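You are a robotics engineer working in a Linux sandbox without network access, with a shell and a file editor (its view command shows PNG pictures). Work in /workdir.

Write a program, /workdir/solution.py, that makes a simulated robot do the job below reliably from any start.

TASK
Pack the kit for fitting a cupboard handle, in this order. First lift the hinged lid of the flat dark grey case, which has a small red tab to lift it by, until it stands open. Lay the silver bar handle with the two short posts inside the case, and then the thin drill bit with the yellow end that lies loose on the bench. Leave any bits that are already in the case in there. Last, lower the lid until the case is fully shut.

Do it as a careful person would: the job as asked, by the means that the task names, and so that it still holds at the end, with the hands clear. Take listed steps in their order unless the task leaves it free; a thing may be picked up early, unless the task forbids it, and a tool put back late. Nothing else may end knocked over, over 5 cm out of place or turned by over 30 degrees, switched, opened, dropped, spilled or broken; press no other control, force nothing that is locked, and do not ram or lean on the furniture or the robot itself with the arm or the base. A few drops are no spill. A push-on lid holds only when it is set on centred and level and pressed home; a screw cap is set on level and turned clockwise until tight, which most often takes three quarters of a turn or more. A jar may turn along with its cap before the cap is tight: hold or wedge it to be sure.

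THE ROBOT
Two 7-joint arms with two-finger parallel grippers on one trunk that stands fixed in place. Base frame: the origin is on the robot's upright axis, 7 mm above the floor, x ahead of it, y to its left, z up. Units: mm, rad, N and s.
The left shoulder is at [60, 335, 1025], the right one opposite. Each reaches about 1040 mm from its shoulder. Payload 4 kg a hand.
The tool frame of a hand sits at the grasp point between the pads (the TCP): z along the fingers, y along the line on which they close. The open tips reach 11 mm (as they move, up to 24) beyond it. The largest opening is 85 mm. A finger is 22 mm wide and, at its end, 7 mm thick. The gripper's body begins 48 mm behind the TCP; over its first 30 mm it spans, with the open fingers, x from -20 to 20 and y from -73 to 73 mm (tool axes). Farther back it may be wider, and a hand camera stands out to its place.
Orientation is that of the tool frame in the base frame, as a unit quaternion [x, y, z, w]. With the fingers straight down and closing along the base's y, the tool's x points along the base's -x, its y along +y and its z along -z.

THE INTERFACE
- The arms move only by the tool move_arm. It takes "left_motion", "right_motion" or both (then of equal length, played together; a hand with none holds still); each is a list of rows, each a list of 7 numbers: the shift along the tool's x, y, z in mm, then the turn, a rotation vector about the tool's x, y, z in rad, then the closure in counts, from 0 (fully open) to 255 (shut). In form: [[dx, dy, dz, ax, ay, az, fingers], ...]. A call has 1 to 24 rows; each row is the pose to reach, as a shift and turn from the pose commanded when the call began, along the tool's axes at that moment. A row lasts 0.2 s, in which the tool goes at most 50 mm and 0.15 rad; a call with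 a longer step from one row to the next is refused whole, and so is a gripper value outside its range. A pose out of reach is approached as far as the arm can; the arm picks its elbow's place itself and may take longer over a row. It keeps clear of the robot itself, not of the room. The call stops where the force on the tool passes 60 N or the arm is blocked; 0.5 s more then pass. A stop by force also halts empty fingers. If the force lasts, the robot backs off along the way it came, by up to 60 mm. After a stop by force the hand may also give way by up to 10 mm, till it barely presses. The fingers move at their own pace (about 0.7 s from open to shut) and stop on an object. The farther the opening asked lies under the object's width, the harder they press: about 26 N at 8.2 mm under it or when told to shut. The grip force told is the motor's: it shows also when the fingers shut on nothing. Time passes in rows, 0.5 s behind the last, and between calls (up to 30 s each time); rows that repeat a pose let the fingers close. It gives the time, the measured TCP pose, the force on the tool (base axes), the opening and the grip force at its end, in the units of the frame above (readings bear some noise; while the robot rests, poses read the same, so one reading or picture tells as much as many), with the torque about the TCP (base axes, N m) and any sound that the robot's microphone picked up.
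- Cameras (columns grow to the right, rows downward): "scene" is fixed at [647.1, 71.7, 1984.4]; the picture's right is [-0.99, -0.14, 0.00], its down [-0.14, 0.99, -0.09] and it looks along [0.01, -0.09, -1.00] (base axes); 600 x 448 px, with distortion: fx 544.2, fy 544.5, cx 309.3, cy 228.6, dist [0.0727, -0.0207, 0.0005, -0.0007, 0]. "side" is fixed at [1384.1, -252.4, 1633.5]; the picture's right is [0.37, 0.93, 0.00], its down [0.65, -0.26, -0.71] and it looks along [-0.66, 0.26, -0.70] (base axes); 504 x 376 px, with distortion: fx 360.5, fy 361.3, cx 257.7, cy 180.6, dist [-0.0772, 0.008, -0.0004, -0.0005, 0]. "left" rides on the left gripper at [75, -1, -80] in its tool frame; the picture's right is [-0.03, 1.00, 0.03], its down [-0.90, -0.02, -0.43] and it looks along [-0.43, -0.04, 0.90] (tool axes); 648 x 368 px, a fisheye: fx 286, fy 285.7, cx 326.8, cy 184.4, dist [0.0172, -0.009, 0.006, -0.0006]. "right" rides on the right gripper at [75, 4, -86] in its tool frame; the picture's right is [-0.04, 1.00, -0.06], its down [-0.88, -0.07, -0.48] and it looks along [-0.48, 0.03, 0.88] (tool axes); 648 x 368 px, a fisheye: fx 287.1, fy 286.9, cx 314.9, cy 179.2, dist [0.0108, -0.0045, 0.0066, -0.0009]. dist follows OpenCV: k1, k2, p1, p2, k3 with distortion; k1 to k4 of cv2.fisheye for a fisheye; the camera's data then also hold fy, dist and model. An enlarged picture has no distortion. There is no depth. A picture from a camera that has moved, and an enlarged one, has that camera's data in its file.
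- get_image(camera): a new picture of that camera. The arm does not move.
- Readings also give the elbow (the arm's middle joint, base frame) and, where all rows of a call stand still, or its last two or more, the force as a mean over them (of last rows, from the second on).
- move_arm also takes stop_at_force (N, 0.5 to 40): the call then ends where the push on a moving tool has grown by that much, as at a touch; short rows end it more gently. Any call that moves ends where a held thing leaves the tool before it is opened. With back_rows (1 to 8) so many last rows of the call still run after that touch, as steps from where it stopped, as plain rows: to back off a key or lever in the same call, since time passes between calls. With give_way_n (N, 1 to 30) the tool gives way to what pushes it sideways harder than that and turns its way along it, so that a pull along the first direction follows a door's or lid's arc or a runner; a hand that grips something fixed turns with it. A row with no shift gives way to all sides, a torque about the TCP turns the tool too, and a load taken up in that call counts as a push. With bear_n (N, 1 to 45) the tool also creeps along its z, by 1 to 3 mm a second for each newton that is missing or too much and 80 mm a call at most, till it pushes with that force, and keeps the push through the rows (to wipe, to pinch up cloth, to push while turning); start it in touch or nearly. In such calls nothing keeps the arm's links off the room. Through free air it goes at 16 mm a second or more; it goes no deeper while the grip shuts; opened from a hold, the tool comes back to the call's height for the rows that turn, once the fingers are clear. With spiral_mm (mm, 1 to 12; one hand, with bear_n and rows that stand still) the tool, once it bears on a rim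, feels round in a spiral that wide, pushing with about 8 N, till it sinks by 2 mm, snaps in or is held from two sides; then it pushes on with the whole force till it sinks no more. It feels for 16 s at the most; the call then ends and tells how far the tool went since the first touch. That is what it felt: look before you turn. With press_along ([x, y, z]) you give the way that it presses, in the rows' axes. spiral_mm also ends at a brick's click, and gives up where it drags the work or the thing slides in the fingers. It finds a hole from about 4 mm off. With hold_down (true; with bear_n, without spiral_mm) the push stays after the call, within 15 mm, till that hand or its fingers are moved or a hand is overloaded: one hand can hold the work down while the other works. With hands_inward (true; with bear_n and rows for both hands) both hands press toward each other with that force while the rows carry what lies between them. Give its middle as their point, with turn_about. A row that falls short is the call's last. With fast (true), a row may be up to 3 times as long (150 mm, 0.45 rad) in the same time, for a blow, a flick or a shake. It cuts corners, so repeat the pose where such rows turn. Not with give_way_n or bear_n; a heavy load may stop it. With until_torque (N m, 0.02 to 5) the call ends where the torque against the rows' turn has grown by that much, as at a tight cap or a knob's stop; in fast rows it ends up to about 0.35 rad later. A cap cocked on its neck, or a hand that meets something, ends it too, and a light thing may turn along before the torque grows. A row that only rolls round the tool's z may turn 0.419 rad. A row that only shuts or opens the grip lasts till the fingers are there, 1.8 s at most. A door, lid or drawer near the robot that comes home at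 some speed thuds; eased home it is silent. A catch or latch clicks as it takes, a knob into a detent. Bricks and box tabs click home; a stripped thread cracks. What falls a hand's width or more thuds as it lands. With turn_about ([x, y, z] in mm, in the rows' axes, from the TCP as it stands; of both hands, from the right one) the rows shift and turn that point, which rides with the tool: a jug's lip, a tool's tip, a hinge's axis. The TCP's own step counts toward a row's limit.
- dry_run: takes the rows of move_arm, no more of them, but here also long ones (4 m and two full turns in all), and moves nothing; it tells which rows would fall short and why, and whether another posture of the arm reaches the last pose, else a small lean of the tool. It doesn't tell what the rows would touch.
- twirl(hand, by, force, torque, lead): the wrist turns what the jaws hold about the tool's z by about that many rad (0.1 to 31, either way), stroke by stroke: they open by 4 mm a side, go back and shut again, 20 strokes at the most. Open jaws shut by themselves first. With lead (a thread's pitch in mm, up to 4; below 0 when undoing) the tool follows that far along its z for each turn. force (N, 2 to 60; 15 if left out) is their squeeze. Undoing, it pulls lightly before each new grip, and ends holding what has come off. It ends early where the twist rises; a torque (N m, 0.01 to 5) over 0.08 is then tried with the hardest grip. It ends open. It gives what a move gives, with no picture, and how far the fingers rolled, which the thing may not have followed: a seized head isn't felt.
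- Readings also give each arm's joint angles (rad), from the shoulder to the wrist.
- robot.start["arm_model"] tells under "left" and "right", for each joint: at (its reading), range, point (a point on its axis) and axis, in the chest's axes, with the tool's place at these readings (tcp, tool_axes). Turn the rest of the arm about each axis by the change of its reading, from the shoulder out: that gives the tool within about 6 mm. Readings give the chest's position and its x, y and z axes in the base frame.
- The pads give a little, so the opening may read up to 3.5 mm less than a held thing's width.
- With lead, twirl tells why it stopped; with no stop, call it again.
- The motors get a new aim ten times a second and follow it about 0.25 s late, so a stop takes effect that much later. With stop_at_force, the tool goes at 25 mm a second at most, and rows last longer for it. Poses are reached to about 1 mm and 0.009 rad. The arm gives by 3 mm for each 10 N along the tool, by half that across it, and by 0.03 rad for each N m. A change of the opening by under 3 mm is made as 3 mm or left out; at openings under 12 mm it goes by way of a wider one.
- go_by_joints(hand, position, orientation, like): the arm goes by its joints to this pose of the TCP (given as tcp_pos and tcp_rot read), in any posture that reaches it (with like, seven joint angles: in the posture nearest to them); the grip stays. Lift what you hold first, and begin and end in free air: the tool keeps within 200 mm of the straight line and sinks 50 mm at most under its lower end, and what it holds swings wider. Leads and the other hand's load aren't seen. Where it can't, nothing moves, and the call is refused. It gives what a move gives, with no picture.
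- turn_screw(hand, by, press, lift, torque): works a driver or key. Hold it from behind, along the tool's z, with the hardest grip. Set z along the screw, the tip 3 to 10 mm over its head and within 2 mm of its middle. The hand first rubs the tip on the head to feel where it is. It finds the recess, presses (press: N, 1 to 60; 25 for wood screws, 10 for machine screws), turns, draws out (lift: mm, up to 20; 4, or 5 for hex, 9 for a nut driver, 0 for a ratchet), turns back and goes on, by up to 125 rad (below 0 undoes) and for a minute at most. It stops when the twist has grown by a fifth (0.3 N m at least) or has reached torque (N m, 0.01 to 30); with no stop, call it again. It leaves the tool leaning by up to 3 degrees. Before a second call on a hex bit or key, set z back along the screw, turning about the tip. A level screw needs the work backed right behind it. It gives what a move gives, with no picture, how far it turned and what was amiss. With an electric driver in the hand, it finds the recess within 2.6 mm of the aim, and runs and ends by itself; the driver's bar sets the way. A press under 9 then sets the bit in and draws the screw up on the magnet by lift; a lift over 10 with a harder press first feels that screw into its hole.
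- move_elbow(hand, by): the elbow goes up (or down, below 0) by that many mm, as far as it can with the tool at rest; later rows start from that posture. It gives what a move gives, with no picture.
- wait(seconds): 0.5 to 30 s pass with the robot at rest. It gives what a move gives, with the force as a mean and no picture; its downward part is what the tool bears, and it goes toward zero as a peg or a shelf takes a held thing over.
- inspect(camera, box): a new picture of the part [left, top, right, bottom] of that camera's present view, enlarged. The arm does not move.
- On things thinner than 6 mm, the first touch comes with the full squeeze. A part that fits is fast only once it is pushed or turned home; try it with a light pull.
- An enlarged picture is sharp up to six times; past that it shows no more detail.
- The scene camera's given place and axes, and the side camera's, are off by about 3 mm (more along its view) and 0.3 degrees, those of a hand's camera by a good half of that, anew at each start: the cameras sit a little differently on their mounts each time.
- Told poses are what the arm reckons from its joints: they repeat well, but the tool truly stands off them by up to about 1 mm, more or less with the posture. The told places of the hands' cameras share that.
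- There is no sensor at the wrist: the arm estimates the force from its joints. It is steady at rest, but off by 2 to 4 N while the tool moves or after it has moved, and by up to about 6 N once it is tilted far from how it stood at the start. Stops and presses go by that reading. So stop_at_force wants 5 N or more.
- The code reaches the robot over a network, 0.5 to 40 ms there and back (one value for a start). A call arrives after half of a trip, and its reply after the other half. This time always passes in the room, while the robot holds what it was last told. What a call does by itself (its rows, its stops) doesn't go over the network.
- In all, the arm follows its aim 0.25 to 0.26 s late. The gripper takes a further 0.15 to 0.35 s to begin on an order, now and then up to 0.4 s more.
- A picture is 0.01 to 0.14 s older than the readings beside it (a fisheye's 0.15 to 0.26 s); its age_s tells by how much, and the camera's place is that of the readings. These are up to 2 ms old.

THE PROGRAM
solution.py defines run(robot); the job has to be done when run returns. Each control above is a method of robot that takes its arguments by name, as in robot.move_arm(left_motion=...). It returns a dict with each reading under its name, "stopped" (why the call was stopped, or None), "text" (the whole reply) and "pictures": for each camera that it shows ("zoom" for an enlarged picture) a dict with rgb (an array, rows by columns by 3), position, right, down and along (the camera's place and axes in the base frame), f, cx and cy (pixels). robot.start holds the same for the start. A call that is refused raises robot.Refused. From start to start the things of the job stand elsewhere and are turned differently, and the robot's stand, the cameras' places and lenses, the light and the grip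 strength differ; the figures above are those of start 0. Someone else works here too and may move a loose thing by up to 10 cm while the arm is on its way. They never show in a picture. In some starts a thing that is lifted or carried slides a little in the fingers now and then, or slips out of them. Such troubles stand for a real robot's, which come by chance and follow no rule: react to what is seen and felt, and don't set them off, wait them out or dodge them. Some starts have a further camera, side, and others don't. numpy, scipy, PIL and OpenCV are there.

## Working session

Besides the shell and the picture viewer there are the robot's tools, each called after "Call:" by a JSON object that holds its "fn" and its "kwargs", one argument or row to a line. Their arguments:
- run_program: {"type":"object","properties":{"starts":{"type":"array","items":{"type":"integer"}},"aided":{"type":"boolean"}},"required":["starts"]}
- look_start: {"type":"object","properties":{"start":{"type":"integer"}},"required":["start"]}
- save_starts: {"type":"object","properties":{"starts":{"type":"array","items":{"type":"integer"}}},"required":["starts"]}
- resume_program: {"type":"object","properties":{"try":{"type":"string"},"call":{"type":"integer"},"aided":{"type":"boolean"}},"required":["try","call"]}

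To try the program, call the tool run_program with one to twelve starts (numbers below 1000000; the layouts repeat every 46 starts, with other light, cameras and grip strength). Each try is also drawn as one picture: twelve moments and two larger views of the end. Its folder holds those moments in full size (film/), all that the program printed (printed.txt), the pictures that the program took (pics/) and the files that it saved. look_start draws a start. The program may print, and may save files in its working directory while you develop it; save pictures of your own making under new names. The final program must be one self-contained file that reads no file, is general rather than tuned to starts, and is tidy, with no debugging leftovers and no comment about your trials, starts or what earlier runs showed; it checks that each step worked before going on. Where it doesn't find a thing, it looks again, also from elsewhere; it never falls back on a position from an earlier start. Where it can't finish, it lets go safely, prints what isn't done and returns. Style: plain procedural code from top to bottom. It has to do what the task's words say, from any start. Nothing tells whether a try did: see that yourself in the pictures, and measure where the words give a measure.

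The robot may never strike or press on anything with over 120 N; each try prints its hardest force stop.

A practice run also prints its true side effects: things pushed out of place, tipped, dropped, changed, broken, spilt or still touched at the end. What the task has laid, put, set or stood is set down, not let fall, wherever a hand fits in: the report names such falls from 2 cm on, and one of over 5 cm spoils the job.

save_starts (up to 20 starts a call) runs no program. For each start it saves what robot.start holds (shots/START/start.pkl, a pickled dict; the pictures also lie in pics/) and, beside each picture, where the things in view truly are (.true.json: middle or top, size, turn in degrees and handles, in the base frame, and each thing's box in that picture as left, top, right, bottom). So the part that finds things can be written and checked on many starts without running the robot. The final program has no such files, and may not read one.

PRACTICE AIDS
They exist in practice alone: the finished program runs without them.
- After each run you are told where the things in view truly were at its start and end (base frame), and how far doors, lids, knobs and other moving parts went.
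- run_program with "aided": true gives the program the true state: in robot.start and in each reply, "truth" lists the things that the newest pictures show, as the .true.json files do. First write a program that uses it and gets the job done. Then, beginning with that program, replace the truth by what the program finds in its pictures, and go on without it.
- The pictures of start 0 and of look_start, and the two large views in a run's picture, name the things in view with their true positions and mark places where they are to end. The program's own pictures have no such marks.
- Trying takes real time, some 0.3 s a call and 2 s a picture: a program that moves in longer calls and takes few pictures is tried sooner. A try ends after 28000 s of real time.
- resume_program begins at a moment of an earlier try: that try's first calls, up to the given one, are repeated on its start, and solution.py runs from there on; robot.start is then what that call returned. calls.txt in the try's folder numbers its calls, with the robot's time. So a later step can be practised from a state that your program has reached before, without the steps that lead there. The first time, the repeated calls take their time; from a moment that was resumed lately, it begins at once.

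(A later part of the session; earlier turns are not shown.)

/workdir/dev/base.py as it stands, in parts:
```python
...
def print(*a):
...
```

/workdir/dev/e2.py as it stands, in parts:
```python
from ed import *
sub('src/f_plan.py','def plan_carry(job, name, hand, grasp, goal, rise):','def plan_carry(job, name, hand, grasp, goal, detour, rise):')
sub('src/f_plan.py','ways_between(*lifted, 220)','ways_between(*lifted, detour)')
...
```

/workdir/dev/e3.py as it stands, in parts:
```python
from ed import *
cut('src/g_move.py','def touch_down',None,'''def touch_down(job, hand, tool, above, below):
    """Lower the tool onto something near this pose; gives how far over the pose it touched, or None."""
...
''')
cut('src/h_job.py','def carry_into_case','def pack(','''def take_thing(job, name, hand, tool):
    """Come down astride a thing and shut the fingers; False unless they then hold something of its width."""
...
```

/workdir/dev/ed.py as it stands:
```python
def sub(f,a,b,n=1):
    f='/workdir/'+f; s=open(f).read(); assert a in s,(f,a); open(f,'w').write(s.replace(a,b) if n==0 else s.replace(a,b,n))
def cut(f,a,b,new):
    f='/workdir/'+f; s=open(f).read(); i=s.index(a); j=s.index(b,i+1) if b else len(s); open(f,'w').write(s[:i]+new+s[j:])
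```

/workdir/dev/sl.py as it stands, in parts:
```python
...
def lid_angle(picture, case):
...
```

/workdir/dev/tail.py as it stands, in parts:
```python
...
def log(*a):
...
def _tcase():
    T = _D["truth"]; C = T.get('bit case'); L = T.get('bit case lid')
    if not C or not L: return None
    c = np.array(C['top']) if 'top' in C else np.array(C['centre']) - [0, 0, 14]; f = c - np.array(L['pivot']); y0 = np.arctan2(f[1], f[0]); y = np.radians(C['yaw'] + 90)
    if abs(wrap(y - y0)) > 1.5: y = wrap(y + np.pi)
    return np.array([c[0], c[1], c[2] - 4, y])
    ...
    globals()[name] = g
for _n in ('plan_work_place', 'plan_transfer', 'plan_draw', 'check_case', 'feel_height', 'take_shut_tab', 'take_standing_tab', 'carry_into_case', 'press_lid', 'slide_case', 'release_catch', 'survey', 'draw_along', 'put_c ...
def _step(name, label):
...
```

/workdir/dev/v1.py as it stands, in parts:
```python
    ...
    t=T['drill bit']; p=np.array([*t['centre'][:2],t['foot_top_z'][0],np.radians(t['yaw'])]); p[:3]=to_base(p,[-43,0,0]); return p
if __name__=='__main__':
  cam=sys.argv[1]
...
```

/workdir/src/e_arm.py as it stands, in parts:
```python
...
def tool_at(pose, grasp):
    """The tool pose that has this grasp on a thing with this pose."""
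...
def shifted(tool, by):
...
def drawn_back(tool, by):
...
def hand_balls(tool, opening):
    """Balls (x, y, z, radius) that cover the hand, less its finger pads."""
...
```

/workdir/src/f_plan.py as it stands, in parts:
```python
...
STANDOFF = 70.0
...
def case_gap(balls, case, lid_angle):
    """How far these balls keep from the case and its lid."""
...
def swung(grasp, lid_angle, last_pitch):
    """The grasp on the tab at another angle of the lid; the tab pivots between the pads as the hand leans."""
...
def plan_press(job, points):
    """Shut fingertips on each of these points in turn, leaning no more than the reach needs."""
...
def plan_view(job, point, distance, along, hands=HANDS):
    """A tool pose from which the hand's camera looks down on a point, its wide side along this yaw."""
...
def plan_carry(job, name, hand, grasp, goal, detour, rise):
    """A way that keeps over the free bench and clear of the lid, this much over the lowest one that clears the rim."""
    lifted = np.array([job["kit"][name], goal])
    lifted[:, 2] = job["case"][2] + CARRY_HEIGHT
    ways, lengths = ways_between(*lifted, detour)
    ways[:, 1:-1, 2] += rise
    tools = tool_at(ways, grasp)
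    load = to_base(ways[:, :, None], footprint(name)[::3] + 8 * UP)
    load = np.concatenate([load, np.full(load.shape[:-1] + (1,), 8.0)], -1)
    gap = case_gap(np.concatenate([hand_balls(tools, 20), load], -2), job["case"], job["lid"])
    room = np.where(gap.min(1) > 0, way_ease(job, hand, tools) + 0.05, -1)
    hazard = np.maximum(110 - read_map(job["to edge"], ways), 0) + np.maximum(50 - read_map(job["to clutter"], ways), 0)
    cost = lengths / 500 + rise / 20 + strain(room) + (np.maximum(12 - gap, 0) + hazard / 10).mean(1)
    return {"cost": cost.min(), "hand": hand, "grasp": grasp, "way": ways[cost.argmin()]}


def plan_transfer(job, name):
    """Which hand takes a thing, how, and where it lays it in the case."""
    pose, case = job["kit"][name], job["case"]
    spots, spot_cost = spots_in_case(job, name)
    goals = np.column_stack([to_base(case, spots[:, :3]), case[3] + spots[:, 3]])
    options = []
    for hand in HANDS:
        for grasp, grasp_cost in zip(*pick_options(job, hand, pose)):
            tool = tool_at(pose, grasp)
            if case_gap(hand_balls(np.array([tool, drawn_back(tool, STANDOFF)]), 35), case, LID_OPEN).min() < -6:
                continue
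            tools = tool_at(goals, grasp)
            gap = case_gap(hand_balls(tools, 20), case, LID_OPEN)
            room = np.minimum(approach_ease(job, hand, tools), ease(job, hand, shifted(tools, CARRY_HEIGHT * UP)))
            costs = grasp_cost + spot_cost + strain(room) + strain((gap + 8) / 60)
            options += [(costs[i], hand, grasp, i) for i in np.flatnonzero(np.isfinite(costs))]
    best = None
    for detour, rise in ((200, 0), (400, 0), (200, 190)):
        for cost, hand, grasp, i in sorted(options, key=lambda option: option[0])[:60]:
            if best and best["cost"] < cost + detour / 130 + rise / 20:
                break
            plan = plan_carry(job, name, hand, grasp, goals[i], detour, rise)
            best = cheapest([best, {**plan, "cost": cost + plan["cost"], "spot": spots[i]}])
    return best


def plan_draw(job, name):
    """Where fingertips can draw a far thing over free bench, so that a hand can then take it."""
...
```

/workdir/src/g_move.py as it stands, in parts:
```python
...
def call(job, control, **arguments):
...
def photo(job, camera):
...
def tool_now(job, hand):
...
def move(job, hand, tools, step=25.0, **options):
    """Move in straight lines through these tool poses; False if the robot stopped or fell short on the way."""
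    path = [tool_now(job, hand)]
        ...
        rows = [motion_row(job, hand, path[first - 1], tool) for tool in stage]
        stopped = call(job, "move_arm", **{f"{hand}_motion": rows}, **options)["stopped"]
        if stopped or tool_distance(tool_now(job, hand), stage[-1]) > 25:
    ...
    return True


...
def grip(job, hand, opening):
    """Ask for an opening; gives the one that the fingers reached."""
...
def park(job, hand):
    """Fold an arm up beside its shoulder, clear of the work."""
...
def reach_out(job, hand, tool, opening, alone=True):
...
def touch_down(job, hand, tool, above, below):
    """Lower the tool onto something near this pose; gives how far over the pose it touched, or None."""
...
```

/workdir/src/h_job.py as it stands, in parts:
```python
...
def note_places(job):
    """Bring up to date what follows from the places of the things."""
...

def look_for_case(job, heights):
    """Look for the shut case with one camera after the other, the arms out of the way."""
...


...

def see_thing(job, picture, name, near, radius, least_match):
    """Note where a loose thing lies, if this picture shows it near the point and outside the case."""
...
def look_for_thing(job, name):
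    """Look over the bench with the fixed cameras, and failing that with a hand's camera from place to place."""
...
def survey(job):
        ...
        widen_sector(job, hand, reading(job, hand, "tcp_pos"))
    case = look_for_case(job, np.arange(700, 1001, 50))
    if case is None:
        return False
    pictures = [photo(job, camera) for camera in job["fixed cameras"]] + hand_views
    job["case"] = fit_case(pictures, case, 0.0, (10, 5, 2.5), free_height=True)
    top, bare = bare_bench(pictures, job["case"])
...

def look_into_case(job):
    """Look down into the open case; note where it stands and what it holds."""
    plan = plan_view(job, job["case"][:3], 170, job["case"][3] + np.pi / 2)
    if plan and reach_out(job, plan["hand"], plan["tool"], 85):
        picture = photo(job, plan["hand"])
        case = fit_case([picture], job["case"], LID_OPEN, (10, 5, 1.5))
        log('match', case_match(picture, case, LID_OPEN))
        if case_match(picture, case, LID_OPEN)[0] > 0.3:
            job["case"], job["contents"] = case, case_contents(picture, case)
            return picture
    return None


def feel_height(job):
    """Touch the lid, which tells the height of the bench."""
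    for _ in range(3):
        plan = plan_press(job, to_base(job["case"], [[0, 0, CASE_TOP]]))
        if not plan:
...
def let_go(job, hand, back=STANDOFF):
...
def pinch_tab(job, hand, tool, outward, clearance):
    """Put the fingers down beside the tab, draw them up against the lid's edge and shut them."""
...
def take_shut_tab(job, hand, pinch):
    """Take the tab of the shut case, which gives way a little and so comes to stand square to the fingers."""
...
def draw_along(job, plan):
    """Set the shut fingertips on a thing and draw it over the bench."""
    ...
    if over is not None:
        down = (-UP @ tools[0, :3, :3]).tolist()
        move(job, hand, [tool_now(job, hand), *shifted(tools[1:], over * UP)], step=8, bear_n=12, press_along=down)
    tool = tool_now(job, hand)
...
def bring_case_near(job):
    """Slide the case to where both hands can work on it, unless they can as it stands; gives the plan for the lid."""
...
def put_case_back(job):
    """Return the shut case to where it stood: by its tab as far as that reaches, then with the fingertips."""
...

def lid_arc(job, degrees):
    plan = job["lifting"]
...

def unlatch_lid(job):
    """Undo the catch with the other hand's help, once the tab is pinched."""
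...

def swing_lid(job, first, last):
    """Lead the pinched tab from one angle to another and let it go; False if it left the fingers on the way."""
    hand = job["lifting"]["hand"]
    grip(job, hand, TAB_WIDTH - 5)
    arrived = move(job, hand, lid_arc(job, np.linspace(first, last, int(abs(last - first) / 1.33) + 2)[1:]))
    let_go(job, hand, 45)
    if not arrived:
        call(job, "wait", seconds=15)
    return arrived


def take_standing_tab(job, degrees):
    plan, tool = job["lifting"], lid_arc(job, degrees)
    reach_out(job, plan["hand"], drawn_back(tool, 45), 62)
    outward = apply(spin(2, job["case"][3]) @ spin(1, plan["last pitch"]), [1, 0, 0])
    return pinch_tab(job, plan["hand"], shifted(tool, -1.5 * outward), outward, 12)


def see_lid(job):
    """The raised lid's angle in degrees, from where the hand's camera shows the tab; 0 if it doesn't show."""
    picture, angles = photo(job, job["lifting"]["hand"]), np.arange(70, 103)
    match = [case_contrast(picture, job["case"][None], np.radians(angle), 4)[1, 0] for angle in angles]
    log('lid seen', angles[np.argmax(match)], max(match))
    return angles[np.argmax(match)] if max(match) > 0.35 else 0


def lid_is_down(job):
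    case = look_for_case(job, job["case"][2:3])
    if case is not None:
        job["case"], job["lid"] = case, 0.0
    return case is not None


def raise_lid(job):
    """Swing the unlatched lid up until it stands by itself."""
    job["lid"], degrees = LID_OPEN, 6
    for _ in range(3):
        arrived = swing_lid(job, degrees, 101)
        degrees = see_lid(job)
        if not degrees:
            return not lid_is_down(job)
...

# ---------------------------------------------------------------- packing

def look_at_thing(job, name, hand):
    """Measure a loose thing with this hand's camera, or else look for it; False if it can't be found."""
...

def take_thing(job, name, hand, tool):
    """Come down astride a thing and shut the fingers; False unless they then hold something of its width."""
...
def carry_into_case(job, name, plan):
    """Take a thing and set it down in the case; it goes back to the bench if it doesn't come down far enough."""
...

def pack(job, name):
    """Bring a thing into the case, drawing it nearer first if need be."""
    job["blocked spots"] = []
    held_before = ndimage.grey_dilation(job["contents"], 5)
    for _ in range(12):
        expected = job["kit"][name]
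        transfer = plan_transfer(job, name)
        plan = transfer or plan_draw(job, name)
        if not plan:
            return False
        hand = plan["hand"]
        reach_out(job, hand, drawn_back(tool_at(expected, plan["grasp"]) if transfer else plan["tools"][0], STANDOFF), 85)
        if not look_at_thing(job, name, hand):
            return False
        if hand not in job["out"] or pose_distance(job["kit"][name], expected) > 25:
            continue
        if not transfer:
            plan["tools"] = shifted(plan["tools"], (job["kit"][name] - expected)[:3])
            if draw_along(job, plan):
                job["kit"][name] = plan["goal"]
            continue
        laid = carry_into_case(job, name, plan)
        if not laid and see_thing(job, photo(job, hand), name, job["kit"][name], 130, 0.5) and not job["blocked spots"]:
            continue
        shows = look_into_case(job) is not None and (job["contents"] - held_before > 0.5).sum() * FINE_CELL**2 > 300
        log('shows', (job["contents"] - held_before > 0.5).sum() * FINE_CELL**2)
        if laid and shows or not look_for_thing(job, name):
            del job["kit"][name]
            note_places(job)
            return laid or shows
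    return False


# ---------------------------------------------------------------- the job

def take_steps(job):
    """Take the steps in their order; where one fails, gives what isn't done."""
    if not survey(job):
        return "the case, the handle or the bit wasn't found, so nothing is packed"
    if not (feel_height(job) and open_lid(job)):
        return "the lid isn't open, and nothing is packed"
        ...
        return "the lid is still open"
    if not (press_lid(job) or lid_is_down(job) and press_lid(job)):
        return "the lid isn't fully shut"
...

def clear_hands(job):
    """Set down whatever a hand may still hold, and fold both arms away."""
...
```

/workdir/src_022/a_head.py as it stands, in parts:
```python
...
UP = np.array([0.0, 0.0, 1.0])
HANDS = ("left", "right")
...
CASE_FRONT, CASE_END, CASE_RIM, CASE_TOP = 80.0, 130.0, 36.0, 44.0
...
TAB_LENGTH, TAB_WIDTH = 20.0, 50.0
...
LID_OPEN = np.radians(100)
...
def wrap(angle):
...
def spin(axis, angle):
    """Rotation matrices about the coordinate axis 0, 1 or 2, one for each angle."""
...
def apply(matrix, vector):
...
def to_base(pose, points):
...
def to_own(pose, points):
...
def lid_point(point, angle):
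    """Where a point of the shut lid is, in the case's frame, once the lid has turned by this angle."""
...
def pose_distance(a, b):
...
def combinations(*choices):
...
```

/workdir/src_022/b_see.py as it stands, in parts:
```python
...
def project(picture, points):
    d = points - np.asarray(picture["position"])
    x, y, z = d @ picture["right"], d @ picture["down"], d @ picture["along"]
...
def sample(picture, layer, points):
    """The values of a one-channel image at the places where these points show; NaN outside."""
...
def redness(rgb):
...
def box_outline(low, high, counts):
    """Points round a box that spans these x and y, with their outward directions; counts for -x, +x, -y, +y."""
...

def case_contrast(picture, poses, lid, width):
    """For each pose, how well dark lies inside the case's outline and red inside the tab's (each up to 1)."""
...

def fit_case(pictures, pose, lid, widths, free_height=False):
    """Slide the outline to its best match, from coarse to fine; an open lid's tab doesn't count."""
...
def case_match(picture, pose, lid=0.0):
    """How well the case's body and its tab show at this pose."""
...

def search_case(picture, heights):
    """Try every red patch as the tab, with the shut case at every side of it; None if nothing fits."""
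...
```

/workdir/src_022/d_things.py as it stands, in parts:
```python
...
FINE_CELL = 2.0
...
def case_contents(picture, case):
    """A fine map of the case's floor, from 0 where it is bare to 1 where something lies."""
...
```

View /workdir/dev/m0.png

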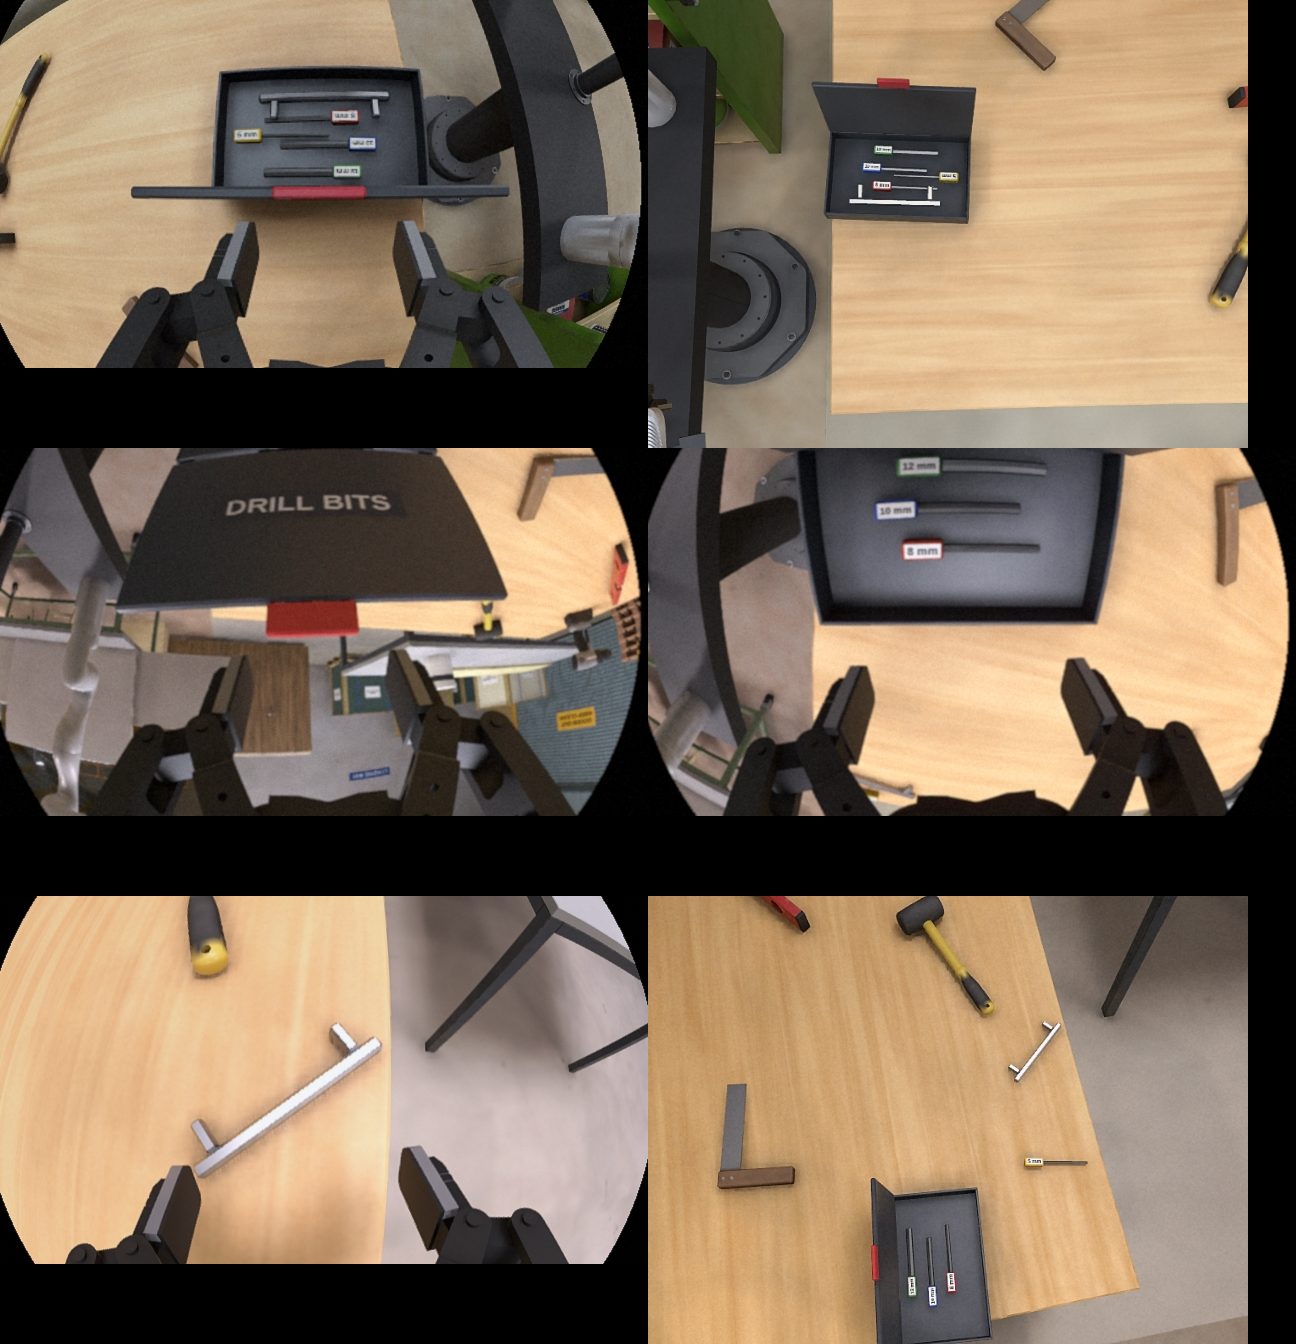

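```bash
cd /workdir/dev; cat > e4.py <<'EOF'
from ed import *
cut('src/b_see.py','def case_contrast','def fit_case','''def outline_contrast(picture, layer, poses, low, high, counts, angle, width):
    """For each pose, how much higher a layer is inside the outline of a box than outside; the box turns with the lid."""
    points, outward = box_outline(low[:2], high[:2], counts)
    eye = lid_point(to_own(poses, picture["position"]), -angle)[:, None]
    at_root = (points[:, 0] == CASE_FRONT) & (abs(points[:, 1]) < TAB_WIDTH * 0.8)
    wall_shows = (((eye - points) * outward).sum(-1) > 0) & ~at_root
    edge = points + np.where(wall_shows == (eye[..., 2] > high[2]), low[2], high[2])[..., None] * UP
    inner, outer = (sample(picture, layer, to_base(poses[:, None], lid_point(edge + by * outward, angle)))
                    for by in (-width, width))
    return np.tanh(np.nan_to_num(inner - outer))[:, ~at_root | (low[2] > 0)].mean(1)


def case_contrast(picture, poses, lid, width):
    """For each pose, how well dark lies inside the case's outline and red inside the tab's (each up to 1)."""
    per_mm = picture["f"] / np.linalg.norm(poses[0, :3] - picture["position"])
    width = max(width, 1.2 / per_mm)
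    rgb = cv2.GaussianBlur(picture["rgb"].astype(np.float32), (0, 0), 0.5 * width * per_mm)
    dark, red = (rgb[..., 2] - 2 * rgb[..., 0]) / 130, redness(rgb) / 0.45
    body = ([-CASE_FRONT, -CASE_END, 0], [CASE_FRONT, CASE_END, CASE_RIM if lid else CASE_TOP])
    tab = outline_contrast(picture, red, poses, *TAB_BOX, (7, 7, 7, 7), lid, width)
    if lid:
        edge_on = np.sort(lid_point(TAB_BOX, np.pi / 2), 0)
        tab = np.maximum(tab, outline_contrast(picture, red, poses, *edge_on, (7, 7, 2, 2), lid - np.pi / 2, width))
    return np.array([outline_contrast(picture, dark, poses, *body, (0 if lid else 12, 20, 8, 8), 0.0, width), tab])


''')
sub('src/a_head.py','HINGE =','''TAB_BOX = np.array([[CASE_FRONT, -TAB_WIDTH / 2, CASE_RIM], [CASE_FRONT + TAB_LENGTH, TAB_WIDTH / 2, CASE_TOP]])
HINGE =''')
cut('src/b_see.py','def search_case',None,'''def lid_angle(picture, pose):
    """The angle of the raised lid at which its tab shows best."""
    return max(np.radians(np.arange(70, 103)), key=lambda angle: case_contrast(picture, pose[None], angle, 4)[1, 0])


def search_case(picture, heights, yaws, lid):
    """Try every red patch as the tab of a lid at about this angle; gives (match, pose, lid angle) for those that fit."""
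    red = redness(cv2.GaussianBlur(picture["rgb"].astype(np.float32), (0, 0), 1))
    tab = lid_point(TAB_BOX.mean(0), lid)
    spots = combinations(np.arange(1300, 100, -4), np.arange(-1200, 1200, 4), [np.median(heights) + tab[2]])
    level = np.nan_to_num(sample(picture, red, spots)).reshape(300, 600)
    level = ndimage.gaussian_filter(level, 2.5) - ndimage.gaussian_filter(level, 9)
    peaks = np.flatnonzero((level == ndimage.maximum_filter(level, 15)) & (level > 0.05))
    camera = np.asarray(picture["position"])
    found = []
    for peak in peaks[np.argsort(-level.flat[peaks])][:6]:
        poses = combinations([0], [0], heights, yaws)
        ray = spots[peak] - camera
        tabs = camera + ray * (poses[:, 2:3] + tab[2] - camera[2]) / ray[2]
        poses[:, :2] = (tabs - to_base(poses, tab))[:, :2]
        score = case_contrast(picture, poses, lid, 9)
        if score[0].max() > 0.2:
            pose = fit_case([picture], poses[score.sum(0).argmax()], lid, (8, 4), len(heights) > 1)
            angle = lid and lid_angle(picture, pose)
            found.append((case_match(picture, pose, angle).min(), pose, angle))
    return [entry for entry in found if entry[0] > 0.3]
''')
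EOF
python3 e4.py; ./build.sh dev/tail.py; cat lib.py | head -20; cat > tv.py <<'EOF'
from lib import *
import glob, multiprocessing as mp
def tc(v):
    T={t['name']:t for t in v['truth'] or []}; C=T.get('bit case'); L=T.get('bit case lid')
    if not C or not L: return None,None
    c=np.array(C['top']) if 'top' in C else np.array(C['centre'])-[0,0,14]; f=c-np.array(L['pivot']); y0=np.arctan2(f[1],f[0]); y=np.radians(C['yaw']+90)
    if abs(wrap(y-y0))>1.5: y=wrap(y+np.pi)
    return np.array([c[0],c[1],c[2]-4,y]),L['now']
def one(f):
    v=pickle.load(open(f,'rb')); c,lid=tc(v); p=v['picture']
    found=[e for l in np.radians([0,90,99]) for e in search_case(p,c[2:3],c[3]+0.2+np.radians(np.arange(-60,61,5)),l)]
    s='%s %s lid%.0f '%(f.split('runs/')[1][:-4].replace('start','').replace('view',''),v['camera'],lid)
    if not found: return s+'none'
    m,q,a=max(found,key=lambda e:e[0])
    bad=[round(e[0],2) for e in found if pose_distance(e[1],c)>25 or abs(np.degrees(e[2])-lid)>10]
    return s+'m%.2f d%.0f da%.0f %s'%(m,pose_distance(q,c),np.degrees(a)-lid,bad or '')
if __name__=='__main__':
    fs=[]; seen=set()
    for f in sorted(glob.glob('/workdir/runs/0*/view*.pkl')):
        v=pickle.load(open(f,'rb'))
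        if 'camera' not in v: continue
        c,lid=tc(v); p=v['picture']
        if c is None or lid<60 or p['f']>900: continue
        k=(f.split('/')[3].split('_')[1],v['camera'],lid//5)
        if v['camera'] in HANDS and np.linalg.norm((p['position']-c[:3])[:2])<220: continue
        if k not in seen: seen.add(k); fs.append(f)
    with mp.Pool(2) as P: print('; '.join(P.map(one,fs)))
EOF
time python3 tv.py
```

```text
1508 solution.py
import glob,pickle,sys,time,json
sys.path.insert(0,'/workdir/dev')
from mont import mont
from summ import truth
for _f in sorted(glob.glob('/workdir/src/[a-y]_*.py')): exec(compile(open(_f).read(),_f,'exec'))
def start(s): return pickle.load(open(f'/workdir/shots/{s}/start.pkl','rb'))
def true_case(T):
    L=T['bit case lid']; c=np.array(L['centre']); t=np.array(L['handles'][0]); p=np.array(L['pivot']); f=unit((t-p)*[1,1,0]); 
    return np.array([c[0],c[1],c[2]-40,np.arctan2(f[1],f[0])])
np.set_printoptions(precision=2,suppress=True,linewidth=200)
016_2/05 scene lid97 m0.85 d3 da-0 ; 016_44/04 right lid100 none; 016_44/11 left lid100 none; 018_14/15 right lid94 none; 018_14/17 scene lid94 m0.88 d4 da-0 ; 018_14/19 left lid94 none; 018_17/10 left lid96 none; 018_17/12 right lid96 none; 018_38/11 left lid99 none; 018_38/13 right lid99 none; 018_40/13 left lid94 none; 018_40/15 scene lid94 m0.71 d4 da-1 ; 018_9/14 right lid95 none; 022_0/12 right lid93 none; 022_17/12 right lid94 none; 022_17/17 left lid95 none; 022_2/12 right lid93 none; 022_24/10 right lid99 none; 022_24/100 scene lid99 m0.80 d7 da-0 [np.float32(0.54)]; 022_24/107 side lid99 none; 022_27/10 left lid98 none; 022_27/12 right lid98 none; 022_27/18 scene lid98 m0.65 d6 da-1 ; 022_30/12 right lid96 none; 022_40/12 left lid97 none; 022_43/11 left lid99 none; 022_43/13 right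 lid99 none; 022_6/12 right lid96 none; 022_85/11 left lid99 none; 023_1/10 left lid97 none; 023_10/10 left lid97 none; 023_10/12 right lid97 none; 023_11/12 right lid94 none; 023_11/15 scene lid94 m0.64 d4 da-0 ; 023_11/39 left lid94 none; 023_12/12 right lid97 none; 023_12/13 scene lid97 m0.77 d7 da-0 ; 023_13/15 right lid98 none; 023_24/12 right lid89 none; 023_24/15 scene lid89 m0.86 d7 da-1 ; 023_24/20 right lid93 none; 023_24/22 scene lid93 m0.54 d7 da0 ; 023_24/33 side lid92 none; 023_24/52 left lid92 none; 023_24/60 scene lid100 none; 023_24/61 side lid100 none; 023_24/62 left lid100 none; 023_3/10 left lid99 none; 023_3/12 right lid99 none; 023_4/12 left lid95 none; 023_5/12 right lid94 none; 023_5/19 scene lid94 m0.78 d3 da-0 ; 023_5/20 scene lid88 m0.77 d3 da0 ; 023_5/21 side lid88 m0.57 d12 da4 [np.float32(0.43), np.float32(0.36)]; 023_7/12 right lid97 none; 023_7/14 left lid97 none; 023_8/10 left lid97 none
real	0m21.655s
user	0m36.233s
sys	0m3.786s
```

```bash
cd /workdir/dev; cat > e5.py <<'EOF'
from ed import *
cut('src/h_job.py','def look_for_case','def see_thing','''def look_for_case(job):
    """Look where the case stands and how far its lid is open, with one camera after the other, the arms out of the way."""
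    heights, yaws, lids = np.arange(700, 1001, 50), np.radians(np.arange(0, 360, 5)), [0]
    if "case" in job:
        heights, yaws = job["case"][2:3], job["case"][3] + np.radians(np.arange(-75, 76, 5))
        lids = [0, 90, 99] if job["lid"] else [0]
    for hand in HANDS:
        park(job, hand)
    for camera in (*job["fixed cameras"], *HANDS):
        picture = photo(job, camera)
        found = [entry for lid in np.radians(lids) for entry in search_case(picture, heights, yaws, lid)]
        if found:
            _, job["case"], job["lid"] = max(found, key=lambda entry: entry[0])
            return True
    return False


def check_case(job, hand):
    """Measure the shut case with this hand's camera; False if it isn't about where it was taken to be."""
    picture, before = photo(job, hand), job["case"]
    case = fit_case([picture], before, 0.0, (8, 4, 1.5))
    log('match', case_match(picture, case))
    in_view = case_match(picture, case).min() > 0.2
    if in_view:
        job["case"] = case
    else:
        look_for_case(job)
    note_places(job)
    return in_view and pose_distance(case, before) < 25


def see_lid(job, picture):
    """Measure the raised lid's angle in this picture, or else from afar; False unless it is seen standing."""
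    angle = lid_angle(picture, job["case"])
    log('lid seen', round(np.degrees(angle)), case_match(picture, job["case"], angle)[1])
    if case_match(picture, job["case"], angle)[1] < 0.35:
        return look_for_case(job) and job["lid"] > 0
    job["lid"] = angle
    return True


''')
sub('src/h_job.py','''    case = look_for_case(job, np.arange(700, 1001, 50))
    if case is None:
        return False
''','''    if not look_for_case(job):
        return False
''')
sub('src/h_job.py','fit_case(pictures, case, 0.0, (10','fit_case(pictures, job["case"], 0.0, (10')
cut('src/h_job.py','def look_into_case','def feel_height','''def look_into_case(job):
    """Look down into the open case and note where it stands and what it holds; False if it isn't found open."""
    for _ in range(3):
        plan = plan_view(job, job["case"][:3], 170, job["case"][3] + np.pi / 2)
        if plan and reach_out(job, plan["hand"], plan["tool"], 85):
            picture = photo(job, plan["hand"])
            case = fit_case([picture], job["case"], LID_OPEN, (10, 5, 1.5))
            log('match', case_match(picture, case, LID_OPEN))
            if case_match(picture, case, LID_OPEN)[0] > 0.5:
                job["case"], job["contents"] = case, case_contents(picture, case)
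                return True
        if not (look_for_case(job) and job["lid"]):
            break
    return False


''')
sub('src/h_job.py','''        down = (-UP @ tools[0, :3, :3]).tolist()
''','')
sub('src/h_job.py','bear_n=12, press_along=down)','bear_n=12)')
sub('src/g_move.py','''        stopped = call(job, "move_arm"''','''        if "bear_n" in options:
            options["press_along"] = (-UP @ path[first - 1][:3, :3]).tolist()
        stopped = call(job, "move_arm"''')
cut('src/h_job.py','def lid_arc','def unlatch_lid','''def lid_arc(job, angles):
    plan = job["lifting"]
    return tool_at(job["case"], swung(plan["pinch"], angles, plan["last pitch"]))


''')
cut('src/h_job.py','def swing_lid','# ---------------------------------------------------------------- packing','''def swing_lid(job, first, last):
    """Lead the pinched tab from one angle to another and let it go; False if it left the fingers on the way.

    Raising the steep lid, the hand bears down on it a little, so that the light case doesn't slide along.
    """
    hand = job["lifting"]["hand"]
    angles = np.linspace(first, last, int(abs(last - first) / 0.03) + 2)[1:]
    steep = (angles > np.radians(65)) & (last > first)
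    grip(job, hand, TAB_WIDTH - 5)
    arrived = move(job, hand, lid_arc(job, angles)[~steep]) and move(job, hand, lid_arc(job, angles)[steep], bear_n=8)
    let_go(job, hand, 45)
    job["lid"] = LID_OPEN
    if not arrived:
        call(job, "wait", seconds=20)
    return arrived


def take_standing_tab(job):
    plan, tool = job["lifting"], lid_arc(job, job["lid"])
    reach_out(job, plan["hand"], drawn_back(tool, 45), 62)
    outward = apply(spin(2, job["case"][3]) @ spin(1, plan["last pitch"]), [1, 0, 0])
    return pinch_tab(job, plan["hand"], shifted(tool, -3 * outward), outward, 14)


def raise_lid(job):
    """Swing the unlatched lid up until it leans back and stands by itself."""
    swing_lid(job, np.radians(6), LID_OPEN)
    for least in np.radians([94, 92, 88]):
        picture = photo(job, job["lifting"]["hand"])
        if not see_lid(job, picture):
            return False
        if job["lid"] > least and look_into_case(job) and see_lid(job, picture) and job["lid"] > least:
            return True
        if job["lid"] and take_standing_tab(job):
            swing_lid(job, job["lid"], LID_OPEN)
    return see_lid(job, photo(job, job["lifting"]["hand"])) and look_into_case(job)


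def open_lid(job):
    for _ in range(4):
        plan = job["lifting"] = bring_case_near(job)
        if not plan:
            return False
        for _ in range(2):
            if not take_shut_tab(job, plan["hand"], plan["pinch"]):
                break
            if not unlatch_lid(job):
                let_go(job, plan["hand"])
            elif raise_lid(job):
                return True
            elif job["lid"]:
                return look_into_case(job)
        else:
            job["catch force"] *= 1.4
    return False


def lower_lid(job):
    """Lead the standing lid down by its tab until it rests on its catch."""
    hand = job["lifting"]["hand"]
    for _ in range(4):
        reach_out(job, hand, drawn_back(lid_arc(job, job["lid"]), 45), 62)
        if not see_lid(job, photo(job, hand)) and not job["lid"]:
            return True
        if not take_standing_tab(job):
            look_into_case(job)
        elif swing_lid(job, job["lid"], np.radians(2.5)):
            job["lid"] = 0.0
        if not job["lid"]:
            return True
    return False


def press_lid(job):
    """Press the lowered lid home, as near its front edge as the arms reach, until it clicks or feels flush."""
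    plans = (plan_press(job, to_base(job["case"], [[x, 0, CASE_TOP]])) for x in (CASE_FRONT - 18, 30, 0))
    plan = next(filter(None, plans), None)
    if not plan:
        return False
    hand, tool = plan["hand"], plan["tools"][0]
    if not reach_out(job, hand, drawn_back(tool, STANDOFF), 0):
        return False
    over = touch_down(job, hand, tool, 20, 10)
    clicked = False
    for force in (20, 32, 45):
        if clicked or over is None or over < 1.5:
            break
        move(job, hand, [tool_now(job, hand)] * 6, bear_n=force)
        clicked = "click" in job["reading"]["text"]
        log('pressed', over, tool_now(job, hand)[2, 3] - tool[2, 3])
        move(job, hand, [shifted(tool, 30 * UP)], step=10)
        over = touch_down(job, hand, tool, 14, 10)
    log('flush', over)
    move(job, hand, [shifted(tool, 20 * UP), drawn_back(tool, STANDOFF + 20)], step=15)
    return over is not None and (clicked or over < 3.2)


''')
cut('src/h_job.py','def look_at_thing','def take_thing','')
cut('src/h_job.py','def pack(','# ---------------------------------------------------------------- the job','''def pack(job, name):
    """Bring a thing into the case, drawing it nearer first if need be."""
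    job["blocked spots"] = []
    held_before = ndimage.grey_dilation(job["contents"], 5)
    seen_from_afar = False
    for _ in range(12):
        expected = job["kit"][name]
        transfer = plan_transfer(job, name)
        plan = transfer or plan_draw(job, name)
        if not plan:
            return False
        hand = plan["hand"]
        reach_out(job, hand, drawn_back(tool_at(expected, plan["grasp"]) if transfer else plan["tools"][0], STANDOFF), 85)
        if not (see_thing(job, photo(job, hand), name, expected, 130, 0.5) or seen_from_afar):
            if not look_for_thing(job, name):
                return False
            seen_from_afar = pose_distance(job["kit"][name], expected) < 25
            continue
        seen_from_afar = False
        if pose_distance(job["kit"][name], expected) > 25:
            continue
        if not transfer:
            plan["tools"] = shifted(plan["tools"], (job["kit"][name] - expected)[:3])
            if draw_along(job, plan):
                job["kit"][name] = plan["goal"]
            continue
        laid = carry_into_case(job, name, plan)
        if not laid and see_thing(job, photo(job, hand), name, job["kit"][name], 130, 0.6) and not job["blocked spots"]:
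            continue
        if not look_into_case(job):
            return False
        shows = (job["contents"] - held_before > 0.5).sum() * FINE_CELL**2 > 300
        log('shows', (job["contents"] - held_before > 0.5).sum() * FINE_CELL**2)
        if laid and shows or not look_for_thing(job, name):
            del job["kit"][name]
            note_places(job)
            return laid or shows
    return False


''')
cut('src/h_job.py','''    if not (press_lid(job) or lid_is_down''','def clear_hands','''    if not press_lid(job) and look_for_case(job) and (not job["lid"] or lower_lid(job)):
        press_lid(job)
    if job["lid"]:
        return "the lid is still open"
    back = put_case_back(job)
    if not press_lid(job):
        return "the lid isn't fully shut"
    return None if back else "the packed case isn't back at its place"


''')
sub('src/f_plan.py','''    gap = case_gap(np.concatenate([hand_balls(tools, 20), load], -2), job["case"], job["lid"])
''','''    gap = np.minimum(case_gap(hand_balls(tools, 20), job["case"], job["lid"]), 2.5 * case_gap(load, job["case"], job["lid"]))
''')
sub('src/f_plan.py','(np.maximum(12 - gap, 0) + hazard / 10)','(np.maximum(30 - gap, 0)**2 / 60 + hazard / 10)')
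sub('src/f_plan.py','35), case, LID_OPEN).min()','35), case, job["lid"]).min()')
sub('src/f_plan.py','gap = case_gap(hand_balls(tools, 20), case, LID_OPEN)','gap = case_gap(hand_balls(tools, 20), case, job["lid"])')
sub('dev/tail.py',"'look_into_case')","'look_into_case', 'look_for_case')")
EOF
python3 e5.py; ./build.sh dev/tail.py; cd ..; grep -h -A1 "^match" runs/02[23]_*/log.txt | grep -B1 "look_into" | grep match | sort | uniq -c; grep "feel_height" runs/023_*/log.txt | awk '{print $1,$(NF-3)}' | sed 's/runs.023_//;s/.log.txt:feel_height//' | tr '\n' ' '; for d in runs/023_*; do grep -m1 "PIC" $d/log.txt | sed 's/.*T case//;s/lid.*//' | tr -d '[]' | awk '{printf "%s ", $3}'; done
```

```text
1530 solution.py
      3 match [0.2 0. ]
      2 match [0.5 0. ]
      4 match [0.6 0. ]
     12 match [0.7 0. ]
     42 match [0.8 0. ]
     12 match [0.9 0. ]
      3 match [1. 0.]
start1 844.7 start10 164. start11 849.2 start12 340. start13 849.1 start2 846.3 start24 849.4 start3 854.4 start4 842.1 start5 842.1 start7 850.8 start8 845.8 845. 847. 850. 860. 852. 846. 850. 855. 842. 842. 851. 845. 
```

Call:
{"fn": "run_program", "kwargs": {
  "starts": [24,5,11,13,14,15,16,18],
  "aided": true
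}}

```text
start 24: the program ran to its end; ended at 380 s after 186 calls; force stops 0; side effects: none; picture: runs/024_start24/film.png
truly, at the start (base frame, mm): bit case lid middle [663.0, -699.0, 890.0], turned to -0.0 degrees (shut 0.0, open 100.0); bar handle middle [505.0, -930.0, 856.0], turned -36.0 degrees; bit case top [664.0, -699.0, 854.0], turned -110.0 degrees; drill bit middle [350.0, -758.0, 858.0], turned 178.0 degrees; spray can middle [411.0, 369.0, 1300.0], turned -49.0 degrees; sealant cartridge middle [466.0, 291.0, 907.0], turned -49.0 degrees
truly, at the end (base frame, mm): bit case lid middle [664.0, -703.0, 890.0], turned to -0.0 degrees (shut 0.0, open 100.0); bar handle middle [634.0, -680.0, 863.0], turned -111.0 degrees; bit case top [665.0, -703.0, 854.0], turned -111.0 degrees; drill bit middle [649.0, -755.0, 862.0], turned 69.0 degrees; spray can middle [411.0, 369.0, 1300.0], turned -49.0 degrees; oak stain tin middle [336.0, 479.0, 1250.0], turned -52.0 degrees; sealant cartridge middle [466.0, 291.0, 907.0], turned -49.0 degrees; sealant cartridge middle [391.0, 378.0, 907.0], turned -52.0 degrees; screw box middle [261.0, 601.0, 1230.0], turned -52.0 degrees
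truly, parts that move: bit case lid turns from 0 (shut) to 100 (open) degrees: -0 at the start, -0 to 99.6 on the way, -0 at the end
The handle and the bit are in the case, and the lid is shut.

start 5: the program ran to its end; ended at 478 s after 230 calls; force stops 0; side effects: none; picture: runs/024_start5/film.png
truly, at the start (base frame, mm): bit case lid middle [806.0, 60.0, 881.0], turned to -0.0 degrees (shut 0.0, open 100.0); bar handle middle [767.0, -214.0, 848.0], turned -137.0 degrees; bit case top [808.0, 60.0, 846.0], turned -89.0 degrees; drill bit middle [562.0, -188.0, 850.0], turned -121.0 degrees
truly, at the end (base frame, mm): bit case lid middle [803.0, 63.0, 881.0], turned to -0.0 degrees (shut 0.0, open 100.0); bar handle middle [767.0, 67.0, 856.0], turned -89.0 degrees; bit case top [804.0, 64.0, 846.0], turned -88.0 degrees; drill bit middle [810.0, 10.0, 854.0], turned 92.0 degrees; sealant cartridge middle [18.0, 549.0, 899.0], turned 1.0 degrees
truly, parts that move: bit case lid turns from 0 (shut) to 100 (open) degrees: -0 at the start, -0 to 100 on the way, -0 at the end
The handle and the bit are in the case, and the lid is shut.

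start 11: the program ran to its end; ended at 433 s after 193 calls; force stops 0; side effects: none; picture: runs/024_start11/film.png
truly, at the start (base frame, mm): bit case lid middle [900.0, 217.0, 890.0], turned to -0.0 degrees (shut 0.0, open 100.0); bar handle middle [877.0, -73.0, 856.0], turned -46.0 degrees; bit case top [901.0, 217.0, 854.0], turned -87.0 degrees; drill bit middle [722.0, -110.0, 858.0], turned -99.0 degrees
truly, at the end (base frame, mm): bit case lid middle [901.0, 216.0, 890.0], turned to -0.0 degrees (shut 0.0, open 100.0); bar handle middle [861.0, 228.0, 860.0], turned -87.0 degrees; bit case top [903.0, 216.0, 854.0], turned -87.0 degrees; drill bit middle [889.0, 164.0, 865.0], turned 107.0 degrees
truly, parts that move: bit case lid turns from 0 (shut) to 100 (open) degrees: -0 at the start, -0 to 99.6 on the way, -0 at the end
The handle and the bit are in the case, and the lid is shut.

start 13: the program ran to its end; ended at 539 s after 245 calls; force stops 0; side effects: bit was pushed out of place; bit was pushed out of place; picture: runs/024_start13/film.png
truly, at the start (base frame, mm): bit case lid middle [856.0, -9.0, 892.0], turned to -0.0 degrees (shut 0.0, open 100.0); bar handle middle [653.0, -238.0, 858.0], turned 163.0 degrees; bit case top [857.0, -9.0, 856.0], turned -98.0 degrees; drill bit middle [559.0, -64.0, 860.0], turned -72.0 degrees
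truly, at the end (base frame, mm): bit case lid middle [860.0, -13.0, 892.0], turned to -0.0 degrees (shut 0.0, open 100.0); bar handle middle [851.0, -2.0, 862.0], turned 82.0 degrees; bit case top [862.0, -13.0, 856.0], turned -98.0 degrees; drill bit middle [873.0, -85.0, 864.0], turned 44.0 degrees; screw box middle [12.0, 595.0, 1239.0], turned -3.0 degrees
truly, parts that move: bit case lid turns from 0 (shut) to 100 (open) degrees: -0 at the start, -0 to 98 on the way, -0 at the end
The handle and the bit are in the case, and the lid is shut.

start 14: the program ran to its end; ended at 477 s after 224 calls; force stops 0; side effects: bit was pushed out of place; bit was pushed out of place; picture: runs/024_start14/film.png
truly, at the start (base frame, mm): bit case lid middle [875.0, 324.0, 890.0], turned to -0.0 degrees (shut 0.0, open 100.0); bar handle middle [910.0, -60.0, 856.0], turned 146.0 degrees; bit case top [875.0, 325.0, 854.0], turned -9.0 degrees; drill bit middle [656.0, 90.0, 858.0], turned -165.0 degrees
truly, at the end (base frame, mm): bit case lid middle [875.0, 325.0, 890.0], turned to -0.0 degrees (shut 0.0, open 100.0); bar handle middle [902.0, 339.0, 860.0], turned -26.0 degrees; bit case top [876.0, 327.0, 854.0], turned -11.0 degrees; drill bit middle [821.0, 328.0, 862.0], turned -11.0 degrees
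truly, parts that move: bit case lid turns from 0 (shut) to 100 (open) degrees: -0 at the start, -0 to 100 on the way, -0 at the end
The handle and the bit are in the case, and the lid is shut.

start 15: the program ran to its end; ended at 447 s after 195 calls; force stops 0; side effects: none; picture: runs/024_start15/film.png
truly, at the start (base frame, mm): bit case lid middle [718.0, 166.0, 880.0], turned to -0.0 degrees (shut 0.0, open 100.0); bar handle middle [763.0, -154.0, 846.0], turned 168.0 degrees; bit case top [718.0, 168.0, 844.0], turned -21.0 degrees; drill bit middle [562.0, -180.0, 848.0], turned 137.0 degrees; sealant cartridge middle [67.0, 610.0, 898.0], turned 1.0 degrees
truly, at the end (base frame, mm): bit case lid middle [718.0, 166.0, 880.0], turned to -0.0 degrees (shut 0.0, open 100.0); bar handle middle [701.0, 131.0, 850.0], turned -20.0 degrees; bit case top [719.0, 168.0, 844.0], turned -20.0 degrees; drill bit middle [769.0, 144.0, 852.0], turned 145.0 degrees
truly, parts that move: bit case lid turns from 0 (shut) to 100 (open) degrees: -0 at the start, -0 to 95.3 on the way, -0 at the end
The handle and the bit are in the case, and the lid is shut.

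start 16: the program ran to its end; ended at 351 s after 155 calls; force stops 0; side effects: none; picture: runs/024_start16/film.png
truly, at the start (base frame, mm): bit case lid middle [770.0, 127.0, 895.0], turned to -0.0 degrees (shut 0.0, open 100.0); bar handle middle [499.0, -175.0, 861.0], turned -42.0 degrees; bit case top [770.0, 128.0, 859.0], turned -23.0 degrees; drill bit middle [505.0, -33.0, 863.0], turned -12.0 degrees
truly, at the end (base frame, mm): bit case lid middle [767.0, 130.0, 895.0], turned to -0.0 degrees (shut 0.0, open 100.0); bar handle middle [746.0, 101.0, 869.0], turned -22.0 degrees; bit case top [768.0, 132.0, 859.0], turned -23.0 degrees; drill bit middle [816.0, 113.0, 867.0], turned 157.0 degrees
truly, parts that move: bit case lid turns from 0 (shut) to 100 (open) degrees: -0 at the start, -0 to 100 on the way, -0 at the end
The handle and the bit are in the case, and the lid is shut.

start 18: the program ran to its end; ended at 558 s after 356 calls; force stops 0; side effects: none; picture: runs/024_start18/film.png
truly, at the start (base frame, mm): bit case lid middle [734.0, 269.0, 896.0], turned to -0.0 degrees (shut 0.0, open 100.0); bar handle middle [817.0, -82.0, 862.0], turned -26.0 degrees; bit case top [733.0, 270.0, 860.0], turned 24.0 degrees; drill bit middle [667.0, -46.0, 864.0], turned -82.0 degrees
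truly, at the end (base frame, mm): bit case lid middle [732.0, 273.0, 896.0], turned to -0.0 degrees (shut 0.0, open 100.0); bar handle middle [736.0, 238.0, 871.0], turned 24.0 degrees; bit case top [731.0, 274.0, 860.0], turned 23.0 degrees; drill bit middle [771.0, 295.0, 873.0], turned -177.0 degrees
truly, parts that move: bit case lid turns from 0 (shut) to 100 (open) degrees: -0 at the start, -0 to 93.4 on the way, -0 at the end
The handle and the bit are in the case, and the lid is shut.
```

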